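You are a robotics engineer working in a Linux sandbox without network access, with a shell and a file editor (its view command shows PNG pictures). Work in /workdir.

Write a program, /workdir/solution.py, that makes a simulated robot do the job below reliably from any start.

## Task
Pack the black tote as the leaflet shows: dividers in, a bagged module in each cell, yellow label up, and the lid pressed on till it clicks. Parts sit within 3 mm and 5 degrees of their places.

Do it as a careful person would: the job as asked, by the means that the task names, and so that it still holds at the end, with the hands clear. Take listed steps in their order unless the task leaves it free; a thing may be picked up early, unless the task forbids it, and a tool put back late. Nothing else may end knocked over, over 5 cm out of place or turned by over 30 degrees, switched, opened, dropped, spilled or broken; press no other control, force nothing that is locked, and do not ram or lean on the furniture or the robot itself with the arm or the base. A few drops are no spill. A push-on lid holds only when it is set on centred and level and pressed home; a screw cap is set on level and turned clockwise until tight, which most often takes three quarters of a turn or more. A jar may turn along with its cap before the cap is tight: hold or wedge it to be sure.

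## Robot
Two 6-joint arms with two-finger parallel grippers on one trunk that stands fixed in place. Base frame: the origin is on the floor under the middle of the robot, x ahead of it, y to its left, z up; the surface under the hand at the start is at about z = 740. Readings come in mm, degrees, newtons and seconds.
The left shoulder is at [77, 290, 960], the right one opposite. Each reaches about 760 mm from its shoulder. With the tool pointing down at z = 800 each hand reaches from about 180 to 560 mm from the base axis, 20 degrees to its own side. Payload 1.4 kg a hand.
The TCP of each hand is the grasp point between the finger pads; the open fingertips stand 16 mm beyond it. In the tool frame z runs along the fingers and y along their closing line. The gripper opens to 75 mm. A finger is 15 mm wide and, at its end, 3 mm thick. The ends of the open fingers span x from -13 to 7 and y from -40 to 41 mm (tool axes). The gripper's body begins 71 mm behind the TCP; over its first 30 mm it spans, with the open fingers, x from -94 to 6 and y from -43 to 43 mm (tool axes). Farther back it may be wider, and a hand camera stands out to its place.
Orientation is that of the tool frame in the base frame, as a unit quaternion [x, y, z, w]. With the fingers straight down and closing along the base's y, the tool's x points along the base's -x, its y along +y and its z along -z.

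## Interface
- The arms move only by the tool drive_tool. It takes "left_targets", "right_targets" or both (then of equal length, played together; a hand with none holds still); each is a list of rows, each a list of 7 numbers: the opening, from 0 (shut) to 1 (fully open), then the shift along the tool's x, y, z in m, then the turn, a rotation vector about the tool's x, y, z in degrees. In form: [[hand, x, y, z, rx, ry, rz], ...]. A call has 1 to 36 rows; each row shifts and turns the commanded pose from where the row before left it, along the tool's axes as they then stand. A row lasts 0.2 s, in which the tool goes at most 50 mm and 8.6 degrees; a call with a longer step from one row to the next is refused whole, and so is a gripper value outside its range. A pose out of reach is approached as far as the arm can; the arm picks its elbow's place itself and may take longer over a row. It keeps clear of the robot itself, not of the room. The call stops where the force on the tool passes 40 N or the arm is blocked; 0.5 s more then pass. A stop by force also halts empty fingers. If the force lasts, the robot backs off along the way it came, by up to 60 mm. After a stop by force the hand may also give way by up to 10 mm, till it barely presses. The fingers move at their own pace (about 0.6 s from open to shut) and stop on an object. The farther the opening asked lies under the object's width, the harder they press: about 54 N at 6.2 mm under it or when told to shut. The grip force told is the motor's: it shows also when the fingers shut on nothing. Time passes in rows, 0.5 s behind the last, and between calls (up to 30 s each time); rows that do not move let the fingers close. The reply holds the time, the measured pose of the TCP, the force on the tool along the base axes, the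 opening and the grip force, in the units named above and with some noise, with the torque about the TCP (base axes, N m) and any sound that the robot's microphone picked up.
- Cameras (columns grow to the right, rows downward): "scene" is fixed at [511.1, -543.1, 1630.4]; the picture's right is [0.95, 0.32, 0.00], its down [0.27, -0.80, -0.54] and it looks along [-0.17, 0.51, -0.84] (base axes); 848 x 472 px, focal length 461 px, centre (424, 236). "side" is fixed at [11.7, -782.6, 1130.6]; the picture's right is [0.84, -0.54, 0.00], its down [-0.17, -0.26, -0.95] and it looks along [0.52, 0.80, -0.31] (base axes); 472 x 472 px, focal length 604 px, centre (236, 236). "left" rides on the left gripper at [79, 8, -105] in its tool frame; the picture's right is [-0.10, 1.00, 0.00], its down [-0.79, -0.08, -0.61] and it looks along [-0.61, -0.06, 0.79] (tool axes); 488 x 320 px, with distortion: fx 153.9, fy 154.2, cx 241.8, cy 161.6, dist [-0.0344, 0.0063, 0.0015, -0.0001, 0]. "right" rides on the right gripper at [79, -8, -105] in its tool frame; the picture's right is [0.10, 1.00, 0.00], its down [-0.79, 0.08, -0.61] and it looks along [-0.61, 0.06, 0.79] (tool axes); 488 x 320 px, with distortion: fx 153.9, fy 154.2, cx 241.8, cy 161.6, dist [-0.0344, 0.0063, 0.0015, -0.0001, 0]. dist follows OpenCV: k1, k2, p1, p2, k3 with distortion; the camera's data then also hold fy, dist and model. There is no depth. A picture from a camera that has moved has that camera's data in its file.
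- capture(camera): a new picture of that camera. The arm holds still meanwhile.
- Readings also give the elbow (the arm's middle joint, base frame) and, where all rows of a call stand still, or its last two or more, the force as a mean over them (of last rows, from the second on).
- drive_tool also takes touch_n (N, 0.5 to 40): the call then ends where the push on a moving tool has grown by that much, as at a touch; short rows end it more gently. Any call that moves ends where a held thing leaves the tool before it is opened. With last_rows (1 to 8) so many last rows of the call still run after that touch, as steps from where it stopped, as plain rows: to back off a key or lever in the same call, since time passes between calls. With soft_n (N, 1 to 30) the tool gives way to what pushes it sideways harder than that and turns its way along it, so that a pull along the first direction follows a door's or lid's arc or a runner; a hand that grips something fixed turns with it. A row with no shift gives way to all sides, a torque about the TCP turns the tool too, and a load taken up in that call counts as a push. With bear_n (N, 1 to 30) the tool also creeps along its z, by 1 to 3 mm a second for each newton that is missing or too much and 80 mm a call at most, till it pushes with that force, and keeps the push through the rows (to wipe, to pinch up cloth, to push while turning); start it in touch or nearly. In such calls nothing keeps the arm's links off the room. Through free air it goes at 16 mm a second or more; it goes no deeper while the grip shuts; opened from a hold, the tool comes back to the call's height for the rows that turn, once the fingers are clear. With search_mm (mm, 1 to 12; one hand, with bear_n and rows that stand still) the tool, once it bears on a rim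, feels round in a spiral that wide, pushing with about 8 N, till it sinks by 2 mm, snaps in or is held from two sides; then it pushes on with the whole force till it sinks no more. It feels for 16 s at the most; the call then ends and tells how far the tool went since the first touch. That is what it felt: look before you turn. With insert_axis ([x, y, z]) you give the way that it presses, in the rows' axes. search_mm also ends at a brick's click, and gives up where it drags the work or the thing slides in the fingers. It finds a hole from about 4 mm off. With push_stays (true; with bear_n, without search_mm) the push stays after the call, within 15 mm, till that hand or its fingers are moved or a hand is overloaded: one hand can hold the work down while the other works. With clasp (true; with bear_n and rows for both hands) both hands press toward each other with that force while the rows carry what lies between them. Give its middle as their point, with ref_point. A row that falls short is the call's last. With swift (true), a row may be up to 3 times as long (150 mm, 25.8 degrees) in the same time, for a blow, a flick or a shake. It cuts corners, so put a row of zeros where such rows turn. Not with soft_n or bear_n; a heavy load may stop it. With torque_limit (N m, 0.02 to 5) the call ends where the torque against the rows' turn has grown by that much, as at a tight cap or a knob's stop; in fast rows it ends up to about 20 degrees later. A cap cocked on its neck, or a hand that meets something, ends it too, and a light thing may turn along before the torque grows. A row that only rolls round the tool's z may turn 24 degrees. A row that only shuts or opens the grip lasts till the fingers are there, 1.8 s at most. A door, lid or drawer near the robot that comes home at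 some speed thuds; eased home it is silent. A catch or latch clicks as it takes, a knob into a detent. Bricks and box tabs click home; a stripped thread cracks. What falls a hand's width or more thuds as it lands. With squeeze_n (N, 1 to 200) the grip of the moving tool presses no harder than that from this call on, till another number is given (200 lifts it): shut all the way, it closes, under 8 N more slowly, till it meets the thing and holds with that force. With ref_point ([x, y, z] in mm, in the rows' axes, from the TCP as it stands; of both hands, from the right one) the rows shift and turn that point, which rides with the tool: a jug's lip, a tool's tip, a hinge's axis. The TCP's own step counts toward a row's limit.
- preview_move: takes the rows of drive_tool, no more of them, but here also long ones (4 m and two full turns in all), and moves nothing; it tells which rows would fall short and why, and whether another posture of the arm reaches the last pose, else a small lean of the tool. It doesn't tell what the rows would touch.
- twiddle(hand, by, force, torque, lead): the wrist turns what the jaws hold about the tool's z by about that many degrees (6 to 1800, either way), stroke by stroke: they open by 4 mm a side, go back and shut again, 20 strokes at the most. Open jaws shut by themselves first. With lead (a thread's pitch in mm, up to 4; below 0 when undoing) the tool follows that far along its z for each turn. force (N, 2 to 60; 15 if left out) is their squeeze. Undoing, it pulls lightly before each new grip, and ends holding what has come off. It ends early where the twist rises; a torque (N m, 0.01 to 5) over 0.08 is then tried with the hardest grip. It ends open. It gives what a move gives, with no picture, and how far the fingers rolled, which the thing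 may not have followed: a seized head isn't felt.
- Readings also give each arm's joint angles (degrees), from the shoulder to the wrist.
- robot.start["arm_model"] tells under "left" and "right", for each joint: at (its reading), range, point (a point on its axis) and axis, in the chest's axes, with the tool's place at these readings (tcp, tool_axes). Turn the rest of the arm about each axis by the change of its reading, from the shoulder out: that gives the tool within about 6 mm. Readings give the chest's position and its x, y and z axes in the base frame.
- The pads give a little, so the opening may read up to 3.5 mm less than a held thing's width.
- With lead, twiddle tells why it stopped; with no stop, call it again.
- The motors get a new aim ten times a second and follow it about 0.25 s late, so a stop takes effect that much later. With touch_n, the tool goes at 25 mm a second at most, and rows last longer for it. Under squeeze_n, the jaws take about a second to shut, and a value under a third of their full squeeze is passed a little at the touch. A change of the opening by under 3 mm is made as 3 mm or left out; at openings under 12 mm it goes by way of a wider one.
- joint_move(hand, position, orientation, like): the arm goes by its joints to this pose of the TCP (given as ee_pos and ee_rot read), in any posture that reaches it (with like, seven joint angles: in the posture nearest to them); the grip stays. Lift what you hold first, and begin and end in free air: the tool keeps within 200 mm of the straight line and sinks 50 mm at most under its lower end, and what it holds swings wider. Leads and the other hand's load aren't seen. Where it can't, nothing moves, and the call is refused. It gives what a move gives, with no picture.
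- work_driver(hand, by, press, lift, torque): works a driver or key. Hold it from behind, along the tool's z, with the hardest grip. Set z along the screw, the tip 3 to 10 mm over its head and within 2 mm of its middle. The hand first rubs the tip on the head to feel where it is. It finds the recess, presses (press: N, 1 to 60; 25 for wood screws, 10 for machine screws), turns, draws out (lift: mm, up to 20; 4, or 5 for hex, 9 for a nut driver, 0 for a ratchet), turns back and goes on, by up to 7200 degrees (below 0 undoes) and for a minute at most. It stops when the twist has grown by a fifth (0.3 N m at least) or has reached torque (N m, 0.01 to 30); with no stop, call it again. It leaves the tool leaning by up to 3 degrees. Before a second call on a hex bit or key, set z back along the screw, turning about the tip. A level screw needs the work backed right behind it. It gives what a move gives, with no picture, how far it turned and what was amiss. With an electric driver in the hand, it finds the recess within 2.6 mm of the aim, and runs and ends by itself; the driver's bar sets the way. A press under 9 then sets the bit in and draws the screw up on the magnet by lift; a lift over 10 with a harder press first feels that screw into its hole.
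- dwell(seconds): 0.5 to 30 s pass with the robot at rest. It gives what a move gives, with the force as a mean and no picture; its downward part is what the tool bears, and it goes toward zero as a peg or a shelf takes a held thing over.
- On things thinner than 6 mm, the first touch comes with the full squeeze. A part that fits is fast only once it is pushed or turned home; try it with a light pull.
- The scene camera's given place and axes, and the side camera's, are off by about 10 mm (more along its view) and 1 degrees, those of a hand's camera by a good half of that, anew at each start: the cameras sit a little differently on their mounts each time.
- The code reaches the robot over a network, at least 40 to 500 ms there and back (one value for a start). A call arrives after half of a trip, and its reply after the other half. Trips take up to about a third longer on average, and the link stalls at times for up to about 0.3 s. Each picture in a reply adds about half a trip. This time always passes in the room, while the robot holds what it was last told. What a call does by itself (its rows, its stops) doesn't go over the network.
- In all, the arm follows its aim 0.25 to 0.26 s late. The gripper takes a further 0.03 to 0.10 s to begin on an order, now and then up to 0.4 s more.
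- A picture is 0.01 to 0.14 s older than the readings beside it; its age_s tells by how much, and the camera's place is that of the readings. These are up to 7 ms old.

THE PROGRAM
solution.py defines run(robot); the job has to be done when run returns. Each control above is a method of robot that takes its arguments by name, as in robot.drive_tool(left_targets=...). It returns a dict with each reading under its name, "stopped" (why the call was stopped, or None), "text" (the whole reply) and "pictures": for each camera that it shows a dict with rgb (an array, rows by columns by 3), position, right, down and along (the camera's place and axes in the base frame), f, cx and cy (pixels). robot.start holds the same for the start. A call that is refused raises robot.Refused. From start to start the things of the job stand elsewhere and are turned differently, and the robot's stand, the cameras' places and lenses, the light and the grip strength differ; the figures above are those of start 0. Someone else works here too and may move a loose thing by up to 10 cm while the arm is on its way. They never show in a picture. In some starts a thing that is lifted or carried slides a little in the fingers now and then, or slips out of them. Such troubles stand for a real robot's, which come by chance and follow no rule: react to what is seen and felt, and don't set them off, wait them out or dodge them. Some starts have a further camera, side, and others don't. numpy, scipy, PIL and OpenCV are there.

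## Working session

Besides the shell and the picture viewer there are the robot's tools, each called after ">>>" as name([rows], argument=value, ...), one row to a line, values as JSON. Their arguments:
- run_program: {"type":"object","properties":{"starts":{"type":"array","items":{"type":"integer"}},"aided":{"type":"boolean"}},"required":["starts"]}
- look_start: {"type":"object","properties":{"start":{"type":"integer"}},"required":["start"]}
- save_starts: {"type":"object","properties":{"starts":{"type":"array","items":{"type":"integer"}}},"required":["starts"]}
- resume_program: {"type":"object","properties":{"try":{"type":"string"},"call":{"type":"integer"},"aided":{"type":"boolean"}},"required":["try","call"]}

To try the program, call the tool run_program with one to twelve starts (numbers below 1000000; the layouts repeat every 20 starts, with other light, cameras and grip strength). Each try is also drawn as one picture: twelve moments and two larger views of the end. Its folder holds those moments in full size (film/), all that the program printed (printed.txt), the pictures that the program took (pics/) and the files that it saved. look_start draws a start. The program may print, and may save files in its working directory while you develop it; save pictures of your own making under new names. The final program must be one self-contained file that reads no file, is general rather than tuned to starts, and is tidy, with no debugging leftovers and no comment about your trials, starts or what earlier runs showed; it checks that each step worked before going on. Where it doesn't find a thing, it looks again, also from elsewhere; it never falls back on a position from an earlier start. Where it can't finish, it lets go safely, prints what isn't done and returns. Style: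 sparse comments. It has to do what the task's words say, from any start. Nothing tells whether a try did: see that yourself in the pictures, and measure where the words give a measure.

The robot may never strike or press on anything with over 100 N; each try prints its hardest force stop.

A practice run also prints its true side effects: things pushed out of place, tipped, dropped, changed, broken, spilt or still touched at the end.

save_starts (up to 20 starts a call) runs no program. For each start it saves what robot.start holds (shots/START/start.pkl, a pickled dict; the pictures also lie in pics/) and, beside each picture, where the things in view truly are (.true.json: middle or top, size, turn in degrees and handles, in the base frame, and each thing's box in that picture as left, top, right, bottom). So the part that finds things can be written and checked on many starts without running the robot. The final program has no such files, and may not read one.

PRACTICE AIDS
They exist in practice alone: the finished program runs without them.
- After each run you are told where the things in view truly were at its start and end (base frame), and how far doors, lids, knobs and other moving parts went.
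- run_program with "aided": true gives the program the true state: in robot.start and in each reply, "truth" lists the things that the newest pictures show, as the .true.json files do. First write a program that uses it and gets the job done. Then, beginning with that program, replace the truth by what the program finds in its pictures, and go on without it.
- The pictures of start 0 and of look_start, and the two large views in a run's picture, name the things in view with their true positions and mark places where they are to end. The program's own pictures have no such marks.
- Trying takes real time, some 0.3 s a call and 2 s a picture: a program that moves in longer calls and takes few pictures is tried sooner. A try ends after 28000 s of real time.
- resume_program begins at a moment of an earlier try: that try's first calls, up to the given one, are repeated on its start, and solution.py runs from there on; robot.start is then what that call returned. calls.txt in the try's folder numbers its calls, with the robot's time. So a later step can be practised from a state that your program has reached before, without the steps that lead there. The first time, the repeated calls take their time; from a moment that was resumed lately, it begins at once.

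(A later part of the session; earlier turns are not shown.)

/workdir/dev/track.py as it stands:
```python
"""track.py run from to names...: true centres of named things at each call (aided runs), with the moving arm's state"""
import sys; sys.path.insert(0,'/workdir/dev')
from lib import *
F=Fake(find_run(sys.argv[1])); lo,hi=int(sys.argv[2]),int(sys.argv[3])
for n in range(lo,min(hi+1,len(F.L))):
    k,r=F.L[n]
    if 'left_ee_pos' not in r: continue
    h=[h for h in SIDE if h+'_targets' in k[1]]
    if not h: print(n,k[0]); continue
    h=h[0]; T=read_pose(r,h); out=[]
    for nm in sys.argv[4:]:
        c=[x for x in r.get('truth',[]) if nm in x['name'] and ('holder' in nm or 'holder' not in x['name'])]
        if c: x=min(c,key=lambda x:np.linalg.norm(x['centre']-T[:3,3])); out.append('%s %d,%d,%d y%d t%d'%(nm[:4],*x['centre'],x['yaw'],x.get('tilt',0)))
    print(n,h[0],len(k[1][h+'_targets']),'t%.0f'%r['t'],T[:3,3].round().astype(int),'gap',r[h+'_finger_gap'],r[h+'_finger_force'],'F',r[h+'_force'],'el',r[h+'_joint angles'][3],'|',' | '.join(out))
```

>>> run_program(starts=[21,31], aided=true)

```text
start 21: the program ran to its end; ended at 124 s after 68 calls; force stops 0; side effects: none; picture: runs/015_start21/film.png
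truly, at the start (base frame, mm): short divider middle [321.0, 191.0, 772.0], turned -100.0 degrees; long divider middle [360.0, 184.0, 772.0], turned -100.0 degrees; long divider middle [395.0, 178.0, 772.0], turned -100.0 degrees; long divider middle [431.0, 172.0, 772.0], turned -100.0 degrees; bagged module middle [262.0, -396.0, 774.0], turned -74.0 degrees; bagged module middle [314.0, -381.0, 774.0], turned -74.0 degrees; bagged module middle [366.0, -366.0, 774.0], turned -74.0 degrees; bagged module middle [418.0, -350.0, 774.0], turned -74.0 degrees; bagged module middle [292.0, -496.0, 774.0], turned -74.0 degrees; bagged module middle [344.0, -481.0, 774.0], turned -74.0 degrees; bagged module middle [395.0, -465.0, 774.0], turned -74.0 degrees; bagged module middle [447.0, -450.0, 774.0], turned -74.0 degrees; blue lid middle [243.0, -150.0, 758.0], turned -90.0 degrees; bag holder middle [355.0, -423.0, 747.0], turned -74.0 degrees; divider holder middle [376.0, 182.0, 751.0], turned -100.0 degrees; black tote middle [430.0, -120.0, 777.0], turned -90.0 degrees
truly, at the end (base frame, mm): short divider middle [431.0, -67.0, 748.0], turned 0.0 degrees; long divider middle [360.0, 184.0, 772.0], turned -100.0 degrees; long divider middle [395.0, 178.0, 772.0], turned -100.0 degrees; long divider middle [431.0, 172.0, 772.0], turned -100.0 degrees; bagged module middle [262.0, -396.0, 774.0], turned -74.0 degrees; bagged module middle [314.0, -381.0, 774.0], turned -74.0 degrees; bagged module middle [366.0, -366.0, 774.0], turned -74.0 degrees; bagged module middle [418.0, -350.0, 774.0], turned -74.0 degrees; bagged module middle [292.0, -496.0, 774.0], turned -74.0 degrees; bagged module middle [344.0, -481.0, 774.0], turned -74.0 degrees; bagged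 module middle [395.0, -465.0, 774.0], turned -74.0 degrees; bagged module middle [447.0, -450.0, 774.0], turned -74.0 degrees; blue lid middle [243.0, -150.0, 758.0], turned -90.0 degrees; black tote middle [431.0, -120.0, 777.0], turned -90.0 degrees; bag holder middle [355.0, -423.0, 747.0], turned -74.0 degrees; divider holder middle [376.0, 181.0, 751.0], turned -100.0 degrees
Trouble('tote')

start 31: the program ran to its end; ended at 761 s after 556 calls; force stops 0; side effects: none; picture: runs/015_start31/film.png
truly, at the start (base frame, mm): short divider middle [353.0, 228.0, 772.0], turned -56.0 degrees; long divider middle [386.0, 250.0, 772.0], turned -56.0 degrees; long divider middle [416.0, 270.0, 772.0], turned -56.0 degrees; long divider middle [446.0, 290.0, 772.0], turned -56.0 degrees; bagged module middle [241.0, -243.0, 774.0], turned -104.0 degrees; bagged module middle [294.0, -256.0, 774.0], turned -104.0 degrees; bagged module middle [346.0, -269.0, 774.0], turned -104.0 degrees; bagged module middle [399.0, -282.0, 774.0], turned -104.0 degrees; bagged module middle [216.0, -344.0, 774.0], turned -104.0 degrees; bagged module middle [269.0, -357.0, 774.0], turned -104.0 degrees; bagged module middle [321.0, -370.0, 774.0], turned -104.0 degrees; bagged module middle [374.0, -383.0, 774.0], turned -104.0 degrees; blue lid middle [265.0, -26.0, 758.0], turned -79.0 degrees; black tote middle [430.0, -20.0, 777.0], turned -90.0 degrees; divider holder middle [400.0, 259.0, 751.0], turned -56.0 degrees; bag holder middle [308.0, -313.0, 747.0], turned -104.0 degrees
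truly, at the end (base frame, mm): short divider middle [431.0, -19.0, 773.0], turned 0.0 degrees; long divider middle [462.0, -19.0, 773.0], turned -90.0 degrees; long divider middle [431.0, -19.0, 773.0], turned -90.0 degrees; long divider middle [400.0, -19.0, 773.0], turned -90.0 degrees; bagged module middle [386.0, 26.0, 776.0], turned -89.0 degrees; bagged module middle [417.0, 26.0, 776.0], turned -90.0 degrees; bagged module middle [447.0, 26.0, 776.0], turned -90.0 degrees; bagged module middle [476.0, 26.0, 776.0], turned -90.0 degrees; bagged module middle [386.0, -62.0, 776.0], turned -90.0 degrees; bagged module middle [417.0, -62.0, 776.0], turned -90.0 degrees; bagged module middle [446.0, -61.0, 776.0], turned -90.0 degrees; bagged module middle [477.0, -63.0, 776.0], turned -90.0 degrees; blue lid middle [431.0, -19.0, 821.0], turned -90.0 degrees; bag holder middle [307.0, -313.0, 747.0], turned -104.0 degrees; divider holder middle [400.0, 259.0, 751.0], turned -56.0 degrees; scrap tray middle [345.0, 650.0, 754.0], turned -93.0 degrees
```

```bash
cd /workdir && sed -n 7,50p runs/015_start21/log.txt | cut -c1-150 | head -38; python3 dev/track.py 015_start21 24 66 short | cut -c1-130; grep "release\|opened\|PLACED m\|LID\|BLOCK\|TEXT" runs/015_start31/log.txt | tail -30 | cut -c1-120
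```

```text
p4 search divider holder 0.64 1.00 [389.9 172.8 770.6]
p4 plan short divider left pitch,offset,lean,tilt (28,0,0.00,0.00)
p4 watch right 21 (250,25,15) False
p5 at part (111,121) [332.8 183.5 746.0]
p6 at part (82,91) [329.9 183.3 746.0]
p6 gripped 2.20 54.10 [0.2 1.7 0.4] [-1.1 -0.3 0.7 0.0 -0.2 0.1]
p6 slid? [4.1 0.0 6.3 0.0 -3.7 0.0] (48,109) (87,104)
p8 held (87,104) (124,325) off [16.4 -0.0 90.4 1.2 -1.8 -1.3]
p8   low [-0.2 2.3 77.2 0.7 0.2 -0.1] [1.9 -1.6 -0.5] -1.85
p8   low [0.5 -0.4 72.2 0.0 0.0 0.2] [1.9 -1.5 0.9] 1.73
p8   low [-0.9 -0.2 66.5 0.1 -0.1 0.1] [2.8 -2.1 0.0] -0.21
p8   cen [0.9 0.2 -0.0 -0.1 0.1 -0.1]
p8   cen [1.0 2.4 0.0 0.2 -0.0 0.1]
p8   cen [0.6 2.6 0.0 0.4 -0.0 0.1]
p8   cen [1.9 -0.1 0.0 -0.1 -0.2 0.1]
p8   cen [-0.0 -0.1 -0.0 0.0 -0.0 0.0]
p8 slid? [-0.7 -0.0 -0.2 0.0 0.4 0.0] (99,116) (97,115)
p10 held (99,116) (124,338) off [-0.0 0.7 64.4 0.3 0.1 0.0]
p10   cen [0.0 -0.7 0.0 -0.3 -0.1 -0.0]
p10   low [0.6 1.0 60.0 0.2 0.1 0.2] [4.4 -5.4 1.4] 0.76
p10   low [0.8 0.2 55.9 -0.1 -0.2 0.1] [1.4 -1.6 0.4] 2.83
p10   low [0.8 0.7 47.9 -0.1 -0.2 0.0] [1.0 0.0 -0.1] 0.97
p10   low [0.1 0.7 42.6 -0.1 -0.2 0.0] [0.9 -0.9 0.2] 2.01
p10   low [0.3 0.7 41.5 -0.1 -0.2 0.1] [0.8 -1.7 0.6] 3.86
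p10 slid? [-3.9 -0.0 -2.6 0.0 4.2 -0.0] (75,89) (64,90)
p12 held (75,89) (100,318) off [0.4 0.9 41.2 0.1 -0.1 -0.0]
p12   low [0.7 0.5 34.1 -0.1 -0.2 0.1] [3.0 -3.2 0.7] 2.68
p12   low [0.0 0.1 28.7 0.1 -0.1 -0.0] [1.6 -1.0 1.0] 2.91
p12   low [0.8 -0.6 24.6 0.1 -0.1 -0.0] [-1.1 1.1 0.6] 4.72
p12   low [0.2 -1.5 18.9 -0.2 -0.2 -0.1] [0.0 -1.2 0.9] 4.97
p12   low [0.5 -1.1 12.8 -0.2 -0.2 -0.0] [0.6 -0.8 0.6] 4.90
p12   low [-0.1 -1.0 5.5 -0.3 -0.3 -0.2] [0.0 -3.8 0.2] 3.61
p12   low [-0.8 -0.2 1.5 -0.1 -0.2 -0.2] [-0.4 -1.0 0.4] 3.46
p12 release True 747.00 [-0.8 -0.2 1.5 -0.1 -0.2 -0.2] [-0.4 -1.0 0.4] 25.16
p12 opened 11.40 [-0.9 0.9 0.5 0.0 0.1 -0.1]
p14 PLACED short divider (0,109) [-0.0 0.0 0.0 -0.0 -0.0 0.0]
p14 Traceback (most recent call last):
  File "solution.py", line 1239, in run
24 r 7 t57 [ 310 -244  885] gap 15.4 0.0 F [0.2, -0.1, 0.4] el 129.5 | shor 321,191,772 y-100 t4
26 l 3 t60 [323 189 827] gap 23.7 0.1 F [0.8, 0.0, 1.5] el 136.0 | shor 321,191,772 y-100 t4
28 l 4 t62 [326 186 800] gap 23.7 0.0 F [2.0, 0.1, -0.5] el 138.6 | shor 321,191,772 y-100 t4
29 l 1 t63 [324 185 799] gap 23.7 0.0 F [0.8, 0.3, 0.5] el 139.0 | shor 321,191,772 y-100 t4
30 l 2 t65 [324 188 800] gap 2.2 54.1 F [0.2, 1.7, 0.4] el 138.8 | shor 322,188,780 y-100 t4
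31 l 7 t67 [320 190 878] gap 2.2 54.0 F [-2.6, -0.2, -1.9] el 130.1 | shor 316,189,859 y-100 t4
32 l 15 t71 [ 438 -106  887] gap 2.2 54.1 F [-5.6, 7.6, -2.0] el 39.0 | shor 446,-95,864 y-1 t2
33 dwell
36 l 4 t81 [ 422 -104  874] gap 2.2 54.2 F [5.1, -4.4, 0.8] el 47.1 | shor 430,-92,851 y0 t1
37 dwell
38 l 2 t84 [ 422 -106  869] gap 2.2 54.2 F [1.9, -1.5, 0.9] el 48.6 | shor 431,-93,845 y0 t1
39 l 1 t85 [ 421 -105  863] gap 2.2 53.6 F [2.8, -2.1, 0.0] el 50.8 | shor 430,-93,839 y0 t1
40 l 3 t86 [ 422 -107  866] gap 2.2 54.1 F [1.6, -1.2, 0.2] el 50.1 | shor 430,-95,842 y0 t0
41 l 3 t88 [ 423 -106  865] gap 2.2 53.7 F [0.4, -0.9, -0.5] el 50.1 | shor 430,-95,842 y0 t0
42 l 3 t89 [ 422 -104  864] gap 2.2 53.7 F [-1.3, 0.5, -0.8] el 50.5 | shor 429,-93,840 y0 t1
43 l 3 t90 [ 424 -103  861] gap 2.2 54.2 F [1.6, -1.1, 0.2] el 51.2 | shor 431,-93,838 y0 t0
46 l 2 t96 [ 423 -104  856] gap 2.2 53.5 F [4.4, -5.4, 1.4] el 52.4 | shor 431,-93,832 y0 t0
47 l 2 t97 [ 423 -104  852] gap 2.2 54.4 F [1.4, -1.6, 0.4] el 53.2 | shor 431,-94,829 y0 t0
48 l 2 t99 [ 424 -104  844] gap 2.2 53.8 F [1.0, 0.0, -0.1] el 55.0 | shor 431,-93,821 y0 t0
49 l 2 t100 [ 423 -104  839] gap 2.2 54.0 F [0.9, -0.9, 0.2] el 56.2 | shor 431,-93,816 y0 t0
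50 l 1 t101 [ 423 -104  838] gap 2.2 53.9 F [0.8, -1.7, 0.6] el 56.2 | shor 431,-93,815 y0 t0
53 l 2 t106 [ 423 -104  831] gap 2.2 53.5 F [3.0, -3.2, 0.7] el 57.6 | shor 431,-93,807 y0 t0
54 l 2 t108 [ 422 -105  825] gap 2.2 54.0 F [1.6, -1.0, 1.0] el 57.6 | shor 431,-93,802 y0 t0
55 l 2 t109 [ 423 -106  821] gap 2.2 54.4 F [-1.1, 1.1, 0.6] el 57.6 | shor 432,-94,798 y0 t0
56 l 2 t110 [ 423 -106  815] gap 2.2 54.0 F [0.0, -1.2, 0.9] el 58.8 | shor 432,-94,792 y0 t0
57 l 2 t111 [ 423 -105  809] gap 2.2 53.8 F [0.6, -0.8, 0.6] el 59.6 | shor 432,-94,786 y0 t0
58 l 2 t112 [ 424 -104  802] gap 2.2 54.0 F [0.0, -3.8, 0.2] el 60.7 | shor 431,-94,779 y0 t0
59 l 1 t113 [ 423 -104  798] gap 2.2 53.9 F [-0.4, -1.0, 0.4] el 61.3 | shor 431,-93,775 y0 t0
60 l 2 t115 [ 423 -103  797] gap 11.4 0.0 F [-1.6, 1.3, 0.1] el 61.2 | shor 431,-90,773 y0 t6
61 l 3 t116 [421 -99 816] gap 11.4 0.2 F [2.1, -2.9, -0.6] el 59.0 | shor 431,-88,773 y0 t8
62 l 2 t118 [ 422 -101  840] gap 45.3 0.1 F [-1.1, 1.9, -1.6] el 54.5 | shor 431,-67,748 y0 t90
65 dwell
p31 opened 11.10 [-0.4 0.4 1.8 -0.1 -0.1 0.0]
p41 release True 747.00 [-0.1 0.3 0.9 -0.1 0.0 0.2] [1.0 -0.7 -0.2] 6.59
p41 opened 11.10 [-0.4 -0.2 -0.8 -0.1 -0.1 -0.0]
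p51 release True 774.00 [-0.6 -0.4 27.6 0.0 -0.1 0.1] [2.5 1.2 0.3] 4.55
p51 opened 25.30 [-0.0 -0.4 27.6 -0.1 -0.1 0.1]
p53 PLACED module (100,116) [-1.0 -0.3 -0.0 0.0 -0.0 0.0]
p61 release True 764.00 [0.1 -0.3 17.2 0.0 -0.1 0.2] [0.5 0.8 0.5] 4.12
p61 opened 25.30 [0.1 -0.3 16.9 0.0 -0.1 0.2]
p63 PLACED module (74,100) [-1.1 0.2 -0.0 0.0 -0.0 0.1]
p71 release True 752.00 [0.5 -0.1 4.8 -0.1 -0.1 -0.1] [-0.4 -0.9 -0.1] 3.61
p71 opened 24.90 [0.5 0.4 4.9 0.0 -0.1 0.1]
p73 PLACED module (68,100) [-1.0 1.0 -0.0 -0.0 -0.0 -0.0]
p81 release True 776.00 [0.1 0.0 30.2 -0.1 -0.0 -0.0] [-0.3 0.0 -1.0] 4.80
p81 opened 25.30 [-0.1 0.3 29.8 -0.1 0.1 -0.0]
p83 PLACED module (64,77) [-1.3 0.7 0.0 -0.0 -0.0 0.6]
p91 release True 774.00 [1.0 -1.2 28.8 -0.2 -0.1 -0.1] [0.8 -0.8 0.7] 5.32
p91 opened 25.30 [-4.7 0.4 28.4 -0.0 1.1 0.0]
p93 PLACED module (102,123) [0.8 -0.1 0.0 -0.0 0.0 -0.3]
p101 release True 757.00 [-0.4 -0.4 10.0 -0.1 -0.0 0.0] [-0.1 1.1 -0.4] 3.94
p101 opened 25.20 [-0.0 -0.7 10.2 -0.1 -0.1 0.0]
p103 PLACED module (65,95) [-1.1 -0.1 -0.0 0.0 -0.0 0.2]
p111 release True 765.00 [0.5 0.3 17.7 -0.2 0.0 -0.1] [0.9 1.1 0.0] 4.11
p111 opened 25.30 [0.8 0.4 17.9 0.0 -0.2 -0.1]
p113 PLACED module (73,101) [-0.1 1.1 -0.0 -0.0 -0.0 -0.1]
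p121 release True 774.00 [0.2 -0.3 28.2 -0.1 -0.1 -0.0] [1.0 0.9 -0.1] 5.31
p121 opened 25.30 [0.7 -0.5 28.1 -0.2 -0.1 -0.0]
p123 PLACED module (61,75) [0.1 0.8 0.0 -0.0 -0.0 -0.1]
p131    TEXT 547 heard: snap
p131    TEXT 550 right hand out of reach, approached as far as the arm can: row 8 (row 8: joint 4 at its end (1 is at th
p133 LID True (203,230) [0.5 -0.6 -0.2 0.1 -0.1 -0.1]
```

```bash
cd /workdir; ls; wc -l src/*.py dev/*.py; cat build.sh
```

```text
build.sh
dev
pics
runs
shots
solution.py
src
start0
tmp
    66 src/a_head.py
    41 src/b_kinematics.py
    69 src/c_shapes.py
    43 src/c_things.py
   221 src/d_vision.py
   108 src/e_belief.py
   162 src/f_arm.py
   131 src/g_scene.py
    35 src/h_planning.py
   280 src/i_job.py
    50 dev/armfit.py
    75 dev/ba.py
    43 dev/base.py
    36 dev/campose.py
    20 dev/dead.py
    20 dev/err.py
    84 dev/fingerfit.py
    38 dev/geo.py
    34 dev/kin.py
    16 dev/lag.py
    61 dev/lib.py
    22 dev/m_collect.py
    39 dev/m_elbow.py
    27 dev/m_explore.py
    24 dev/m_servo.py
    12 dev/m_try.py
    37 dev/needs.py
    34 dev/reach.py
    76 dev/rec.py
    12 dev/rect.py
    16 dev/rel.py
    70 dev/replay.py
    15 dev/show.py
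    16 dev/slides.py
    14 dev/track.py
     8 dev/truth.py
    17 dev/view.py
  2072 total
#!/bin/bash
cd /workdir; cat src/*.py > solution.py
if [ -n "$1" ]; then cat dev/rec.py "$@" >> solution.py; fi
python3 -c "import solution"
```

```bash
cd /workdir; cat src/a_head.py src/b_kinematics.py src/c_shapes.py src/c_things.py
```

```text
"""Packs the transit tote: short divider, three long dividers, eight bagged modules, lid."""
import collections
import functools
import itertools
import re

import cv2
import numpy as np
from scipy.spatial import ConvexHull
from scipy.spatial.transform import Rotation

TABLE = 740.0
SIDE = {'left': 1, 'right': -1}


# ---------------------------------------------------------------- poses (4 x 4, mm and degrees)

def pose(p=(0, 0, 0), rot=(0, 0, 0)):
    T = np.eye(4)
    T[:3, :3] = rot if np.ndim(rot) == 2 else Rotation.from_rotvec(rot, degrees=True).as_matrix()
    T[:3, 3] = p
    return T


def shift(x=0.0, y=0.0, z=0.0):
    return pose((x, y, z))


def turn(x=0.0, y=0.0, z=0.0):
    return pose(rot=(x, y, z))


def inv(T):
    return pose(-T[:3, :3].T @ T[:3, 3], T[:3, :3].T)


def apply(T, points):
    return np.asarray(points, float) @ T[:3, :3].T + T[:3, 3]


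def twist(T):
    """Shift and rotation vector of a pose, as six numbers."""
    return np.r_[T[:3, 3], Rotation.from_matrix(T[:3, :3]).as_rotvec(degrees=True)]


def lever(T):
    """Turns a small twist of a frame into that of one fixed at T in it."""
    back, arm = T[:3, :3].T, np.radians(np.cross(np.eye(3), T[:3, 3]).T)
    return np.block([[back, back @ arm], [0 * back, back]])


def yaw_of(T):
    return np.degrees(np.arctan2(T[1, 0], T[0, 0]))


def unit(v):
    return v / np.maximum(np.linalg.norm(v, axis=-1, keepdims=True), 1e-9)


DOWN = turn(y=180)



def camera_pose(picture):
    axes = np.array([picture['right'], picture['down'], picture['along']]).T
    return pose(picture['position'], Rotation.from_matrix(axes).as_matrix())


# ---------------------------------------------------------------- arm geometry

LOW = np.array([-148.0, -88, 31, -88, 2, -118])  # the elbow is kept from going straight
HIGH = np.array([173.0, 118, 175, 88, 178, 118])
UPPER_ARM, FOREARM, BEND = 264.0, np.hypot(245, 60), np.degrees(np.arctan2(60, 245))


def forward(side, q):
    """The tool's pose at these joint angles, and its twist for one degree of each joint."""
    points = np.array([[60, 0, 960], [80, 0, 960], [80, 0, 1224], [325, 0, 1284], [325, 0, 1210], [325, 0, 1210.0]])
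    points[:, 1] = 300 * side
    axes = np.array([[0, 0, -side], [0, 1, 0], [0, 1, 0], [0, 1, 0], [side, 0, 0], [0, 0, side]], float)
    chain = np.eye(4)
    for j, angle in enumerate(q - np.array([0, 0, 90, 90, 90, 0])):
        step = shift(*points[j]) @ turn(*axes[j] * angle) @ shift(*-points[j])
        points[j], axes[j] = apply(chain, points[j]), chain[:3, :3] @ axes[j]
        chain = chain @ step
    T = chain @ shift(281, 300 * side, 1043.7) @ DOWN
    moves = np.radians(np.cross(axes, T[:3, 3] - points))
    return T, np.hstack([moves @ T[:3, :3], axes @ T[:3, :3]]).T


def inverse(side, T):
    """Joint angles for one or many poses. Beyond the arm's length the elbow's angle goes on falling."""
    x, y, z = T[..., :3, 0], T[..., :3, 1], T[..., :3, 2]
    wrist = T[..., :3, 3] - 44 * x - 166.3 * z - [60, 300 * side, 960]
    heading = np.arctan2(wrist[..., 1], wrist[..., 0])
    out = np.stack([np.cos(heading), np.sin(heading), 0 * heading], -1)
    tilt = np.arctan2((z * out).sum(-1), -z[..., 2])
    u = (wrist * out).sum(-1) - 20 - 74 * np.sin(tilt)
    w = wrist[..., 2] + 74 * np.cos(tilt)
    cosine = (u * u + w * w - UPPER_ARM ** 2 - FOREARM ** 2) / (2 * UPPER_ARM * FOREARM)
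    elbow = np.arccos(np.clip(cosine, -1, 1))
    shoulder = np.arctan2(u, w) - np.arctan2(FOREARM * np.sin(elbow), UPPER_ARM + FOREARM * np.cos(elbow))
    axis = out * np.cos(tilt)[..., None] + np.sin(tilt)[..., None] * [0, 0, 1]
    q = np.degrees(np.stack([-side * heading, shoulder, elbow - np.maximum(cosine - 1, 0), np.pi - tilt - shoulder - elbow,
                             side * np.arcsin(np.cross(out, z)[..., 2]),
                             side * np.arctan2(-(y * axis).sum(-1), -(x * axis).sum(-1))], -1))
    return q + [0, 0, BEND, -BEND, 90, 0]

# ---------------------------------------------------------------- shapes

class Solid:
    """A convex body of one colour. Its outline is fitted to pictures unless it is only in the way."""

    def __init__(self, points, colour, outline=True, opaque=True):
        hull = ConvexHull(points)
        self.colour, self.outline, self.opaque = colour, outline, opaque
        self.points = hull.points[hull.vertices]
        self.middle = self.points.mean(0)
        self.radius = np.linalg.norm(self.points - self.middle, axis=1).max()
        self.planes, face = np.unique(hull.equations.round(5) + 0.0, axis=0, return_inverse=True)
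        face = face.ravel()
        edges = [(*np.delete(corners, k), face[i], face[j])
                 for i, corners in enumerate(hull.simplices)
                 for k, j in enumerate(hull.neighbors[i]) if face[i] < face[j]]
        edges = np.array(edges)
        self.ends, self.faces = hull.points[edges[:, :2]], edges[:, 2:]

    def silhouette(self, eye):
        front = self.planes[:, :3] @ eye + self.planes[:, 3] > 0
        return self.ends[front[self.faces[:, 0]] != front[self.faces[:, 1]]]

    def facing(self, eye):
        """Whether a flat solid on a body's face is seen from outside, and not edge on."""
        axis = np.ptp(self.points, axis=0).argmin()
        return unit(eye - self.middle)[axis] * np.sign(self.middle[axis]) > 0.25

    def cone(self, eye):
        """A ray can meet it only if it gets this far toward its middle."""
        clear = np.sum((self.middle - eye) ** 2) - self.radius ** 2
        return np.sqrt(clear) if clear > 0 else -np.inf

    def depth(self, eye, rays):
        """How far along each ray it is entered; infinite where it is missed."""
        gap = self.planes[:, :3] @ eye + self.planes[:, 3]
        rate = rays @ self.planes[:, :3].T
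        t = -gap / np.where(np.abs(rate) < 1e-9, 1e-9, rate)
        near = np.where(rate < 0, t, -np.inf).max(1)
        far = np.where(rate >= 0, t, np.inf).min(1)
        return np.where((near < far) & (far > 0), np.maximum(near, 0), np.inf)

    def distance(self, points):
        return (points @ self.planes[:, :3].T + self.planes[:, 3]).max(-1)


def corners(xs, ys, zs):
    xs, ys, zs = [(-v, v) if np.isscalar(v) else v for v in (xs, ys, zs)]
    return np.array(list(itertools.product(xs, ys, zs)), float)


def box(xs, ys, zs, colour, **options):
    return Solid(corners(xs, ys, zs), colour, **options)


class Thing:
    """Solids at a place in the room, or in the frame of a parent: a holder, the tote or a hand."""

    def __init__(self, name='', solids=(), parent=None, place=np.eye(4), leeway=(1, 1, 0, 0, 0, 0.6)):
        self.name, self.solids, self.parent, self.place = name, solids, parent, place
        self.leeway = np.array(leeway, float)

    @property
    def T(self):
        return self.place if self.parent is None else self.parent.T @ self.place

    def nudge(self, step):
        self.place = self.place @ pose(step[:3], step[3:])


def moved(solids, T):
    return [Solid(apply(T, s.points), s.colour, s.outline, s.opaque) for s in solids]


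def card(length):
    points = np.vstack([corners(length / 2, 1.5, (22, 52)), corners(length / 2 - 3.5, 1.5, (0,))])
    return [Solid(points, 'card'), box(length / 2, 1.5, (51.99, 52.05), 'card top')]


def bagged_module(radius=4.3):
    cut = 0.29 * radius
    insets = [*itertools.permutations((0, radius, radius)), *itertools.permutations((cut, cut, radius))]
    points = np.vstack([corners(39 - a, 10.5 - b, (c, 58 - c)) for a, b, c in set(insets)])
    labels = [box(21.8, 5.0, (57.99, 58.05), 'label')] + [box(22, (10.49 * s, 10.55 * s), (38.8, 51.4), 'label') for s in (1, -1)]
    return [Solid(points, 'bag')] + labels


@functools.lru_cache(64)
def finger_pair(gap):
    # z, thickness, back edge's x, inner face's y
    sections = [(16, 2.6, -3.2, 0), (4.6, 5.3, -13, -0.2), (-8.8, 7.4, -25.4, 0.5), (-42.8, 21.3, -57.5, 3), (-64, 27, -75, 3)]
    solids = []
    for side in (1, -1):
        rings = [corners((back, 6.7), side * (gap / 2 + np.array([inner, thick])), (z,)) for z, thick, back, inner in sections]
        solids += [Solid(np.vstack(pair), 'finger', outline=k < 3) for k, pair in enumerate(zip(rings, rings[1:]))]
    return solids


# Origins lie in the middle of the underside, with x along the length.
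FLOOR, CARD_TOP, RIB_TOP, RIM = TABLE + np.array([7, 59, 62, 71])
TOTE = ([box(92.3, 63.3, (18, 70.6), 'black', opaque=False), box(42.8, (63.49, 63.55), (31.6, 48.7), 'label')]
        + [box((89.5 * s, 92.2 * s), 63.2, (3, 70.5), 'black', outline=False) for s in (1, -1)]
        + [box(92.2, (60.5 * s, 63.2 * s), (3, 70.5), 'black', outline=False) for s in (1, -1)]
        + [box(92.2, 63.2, (3, 6.5), 'black', outline=False)])
NEST = [box(108.2, 79, (0, 3), 'grey')]
LID = [box(96, 67, (0, 12), 'blue'), box(30, 6, (12, 37), 'blue', outline=False)]
CARD_HOLDER = [box(70, 74, (0, 6), 'grey')] + [box((36 * s, 50 * s), 62, (6, 22), 'grey', outline=False) for s in (1, -1)]
BAG_HOLDER = [box(101, 101, (0, 5), 'black')] + [box(95, (y - 14, y + 14), (5, 15), 'black', outline=False) for y in (-81, -27, 27, 81)]
SHORT_CARD, LONG_CARD, MODULE = card(119), card(177), bagged_module()
PALM = [box((-94, 9), 52, (-105, -62), 'finger'), box((-80, -8), 36, (-200, -100), 'finger')]
CAMERA = [box((62, 98), 26, (-125, -88), 'finger')]
```

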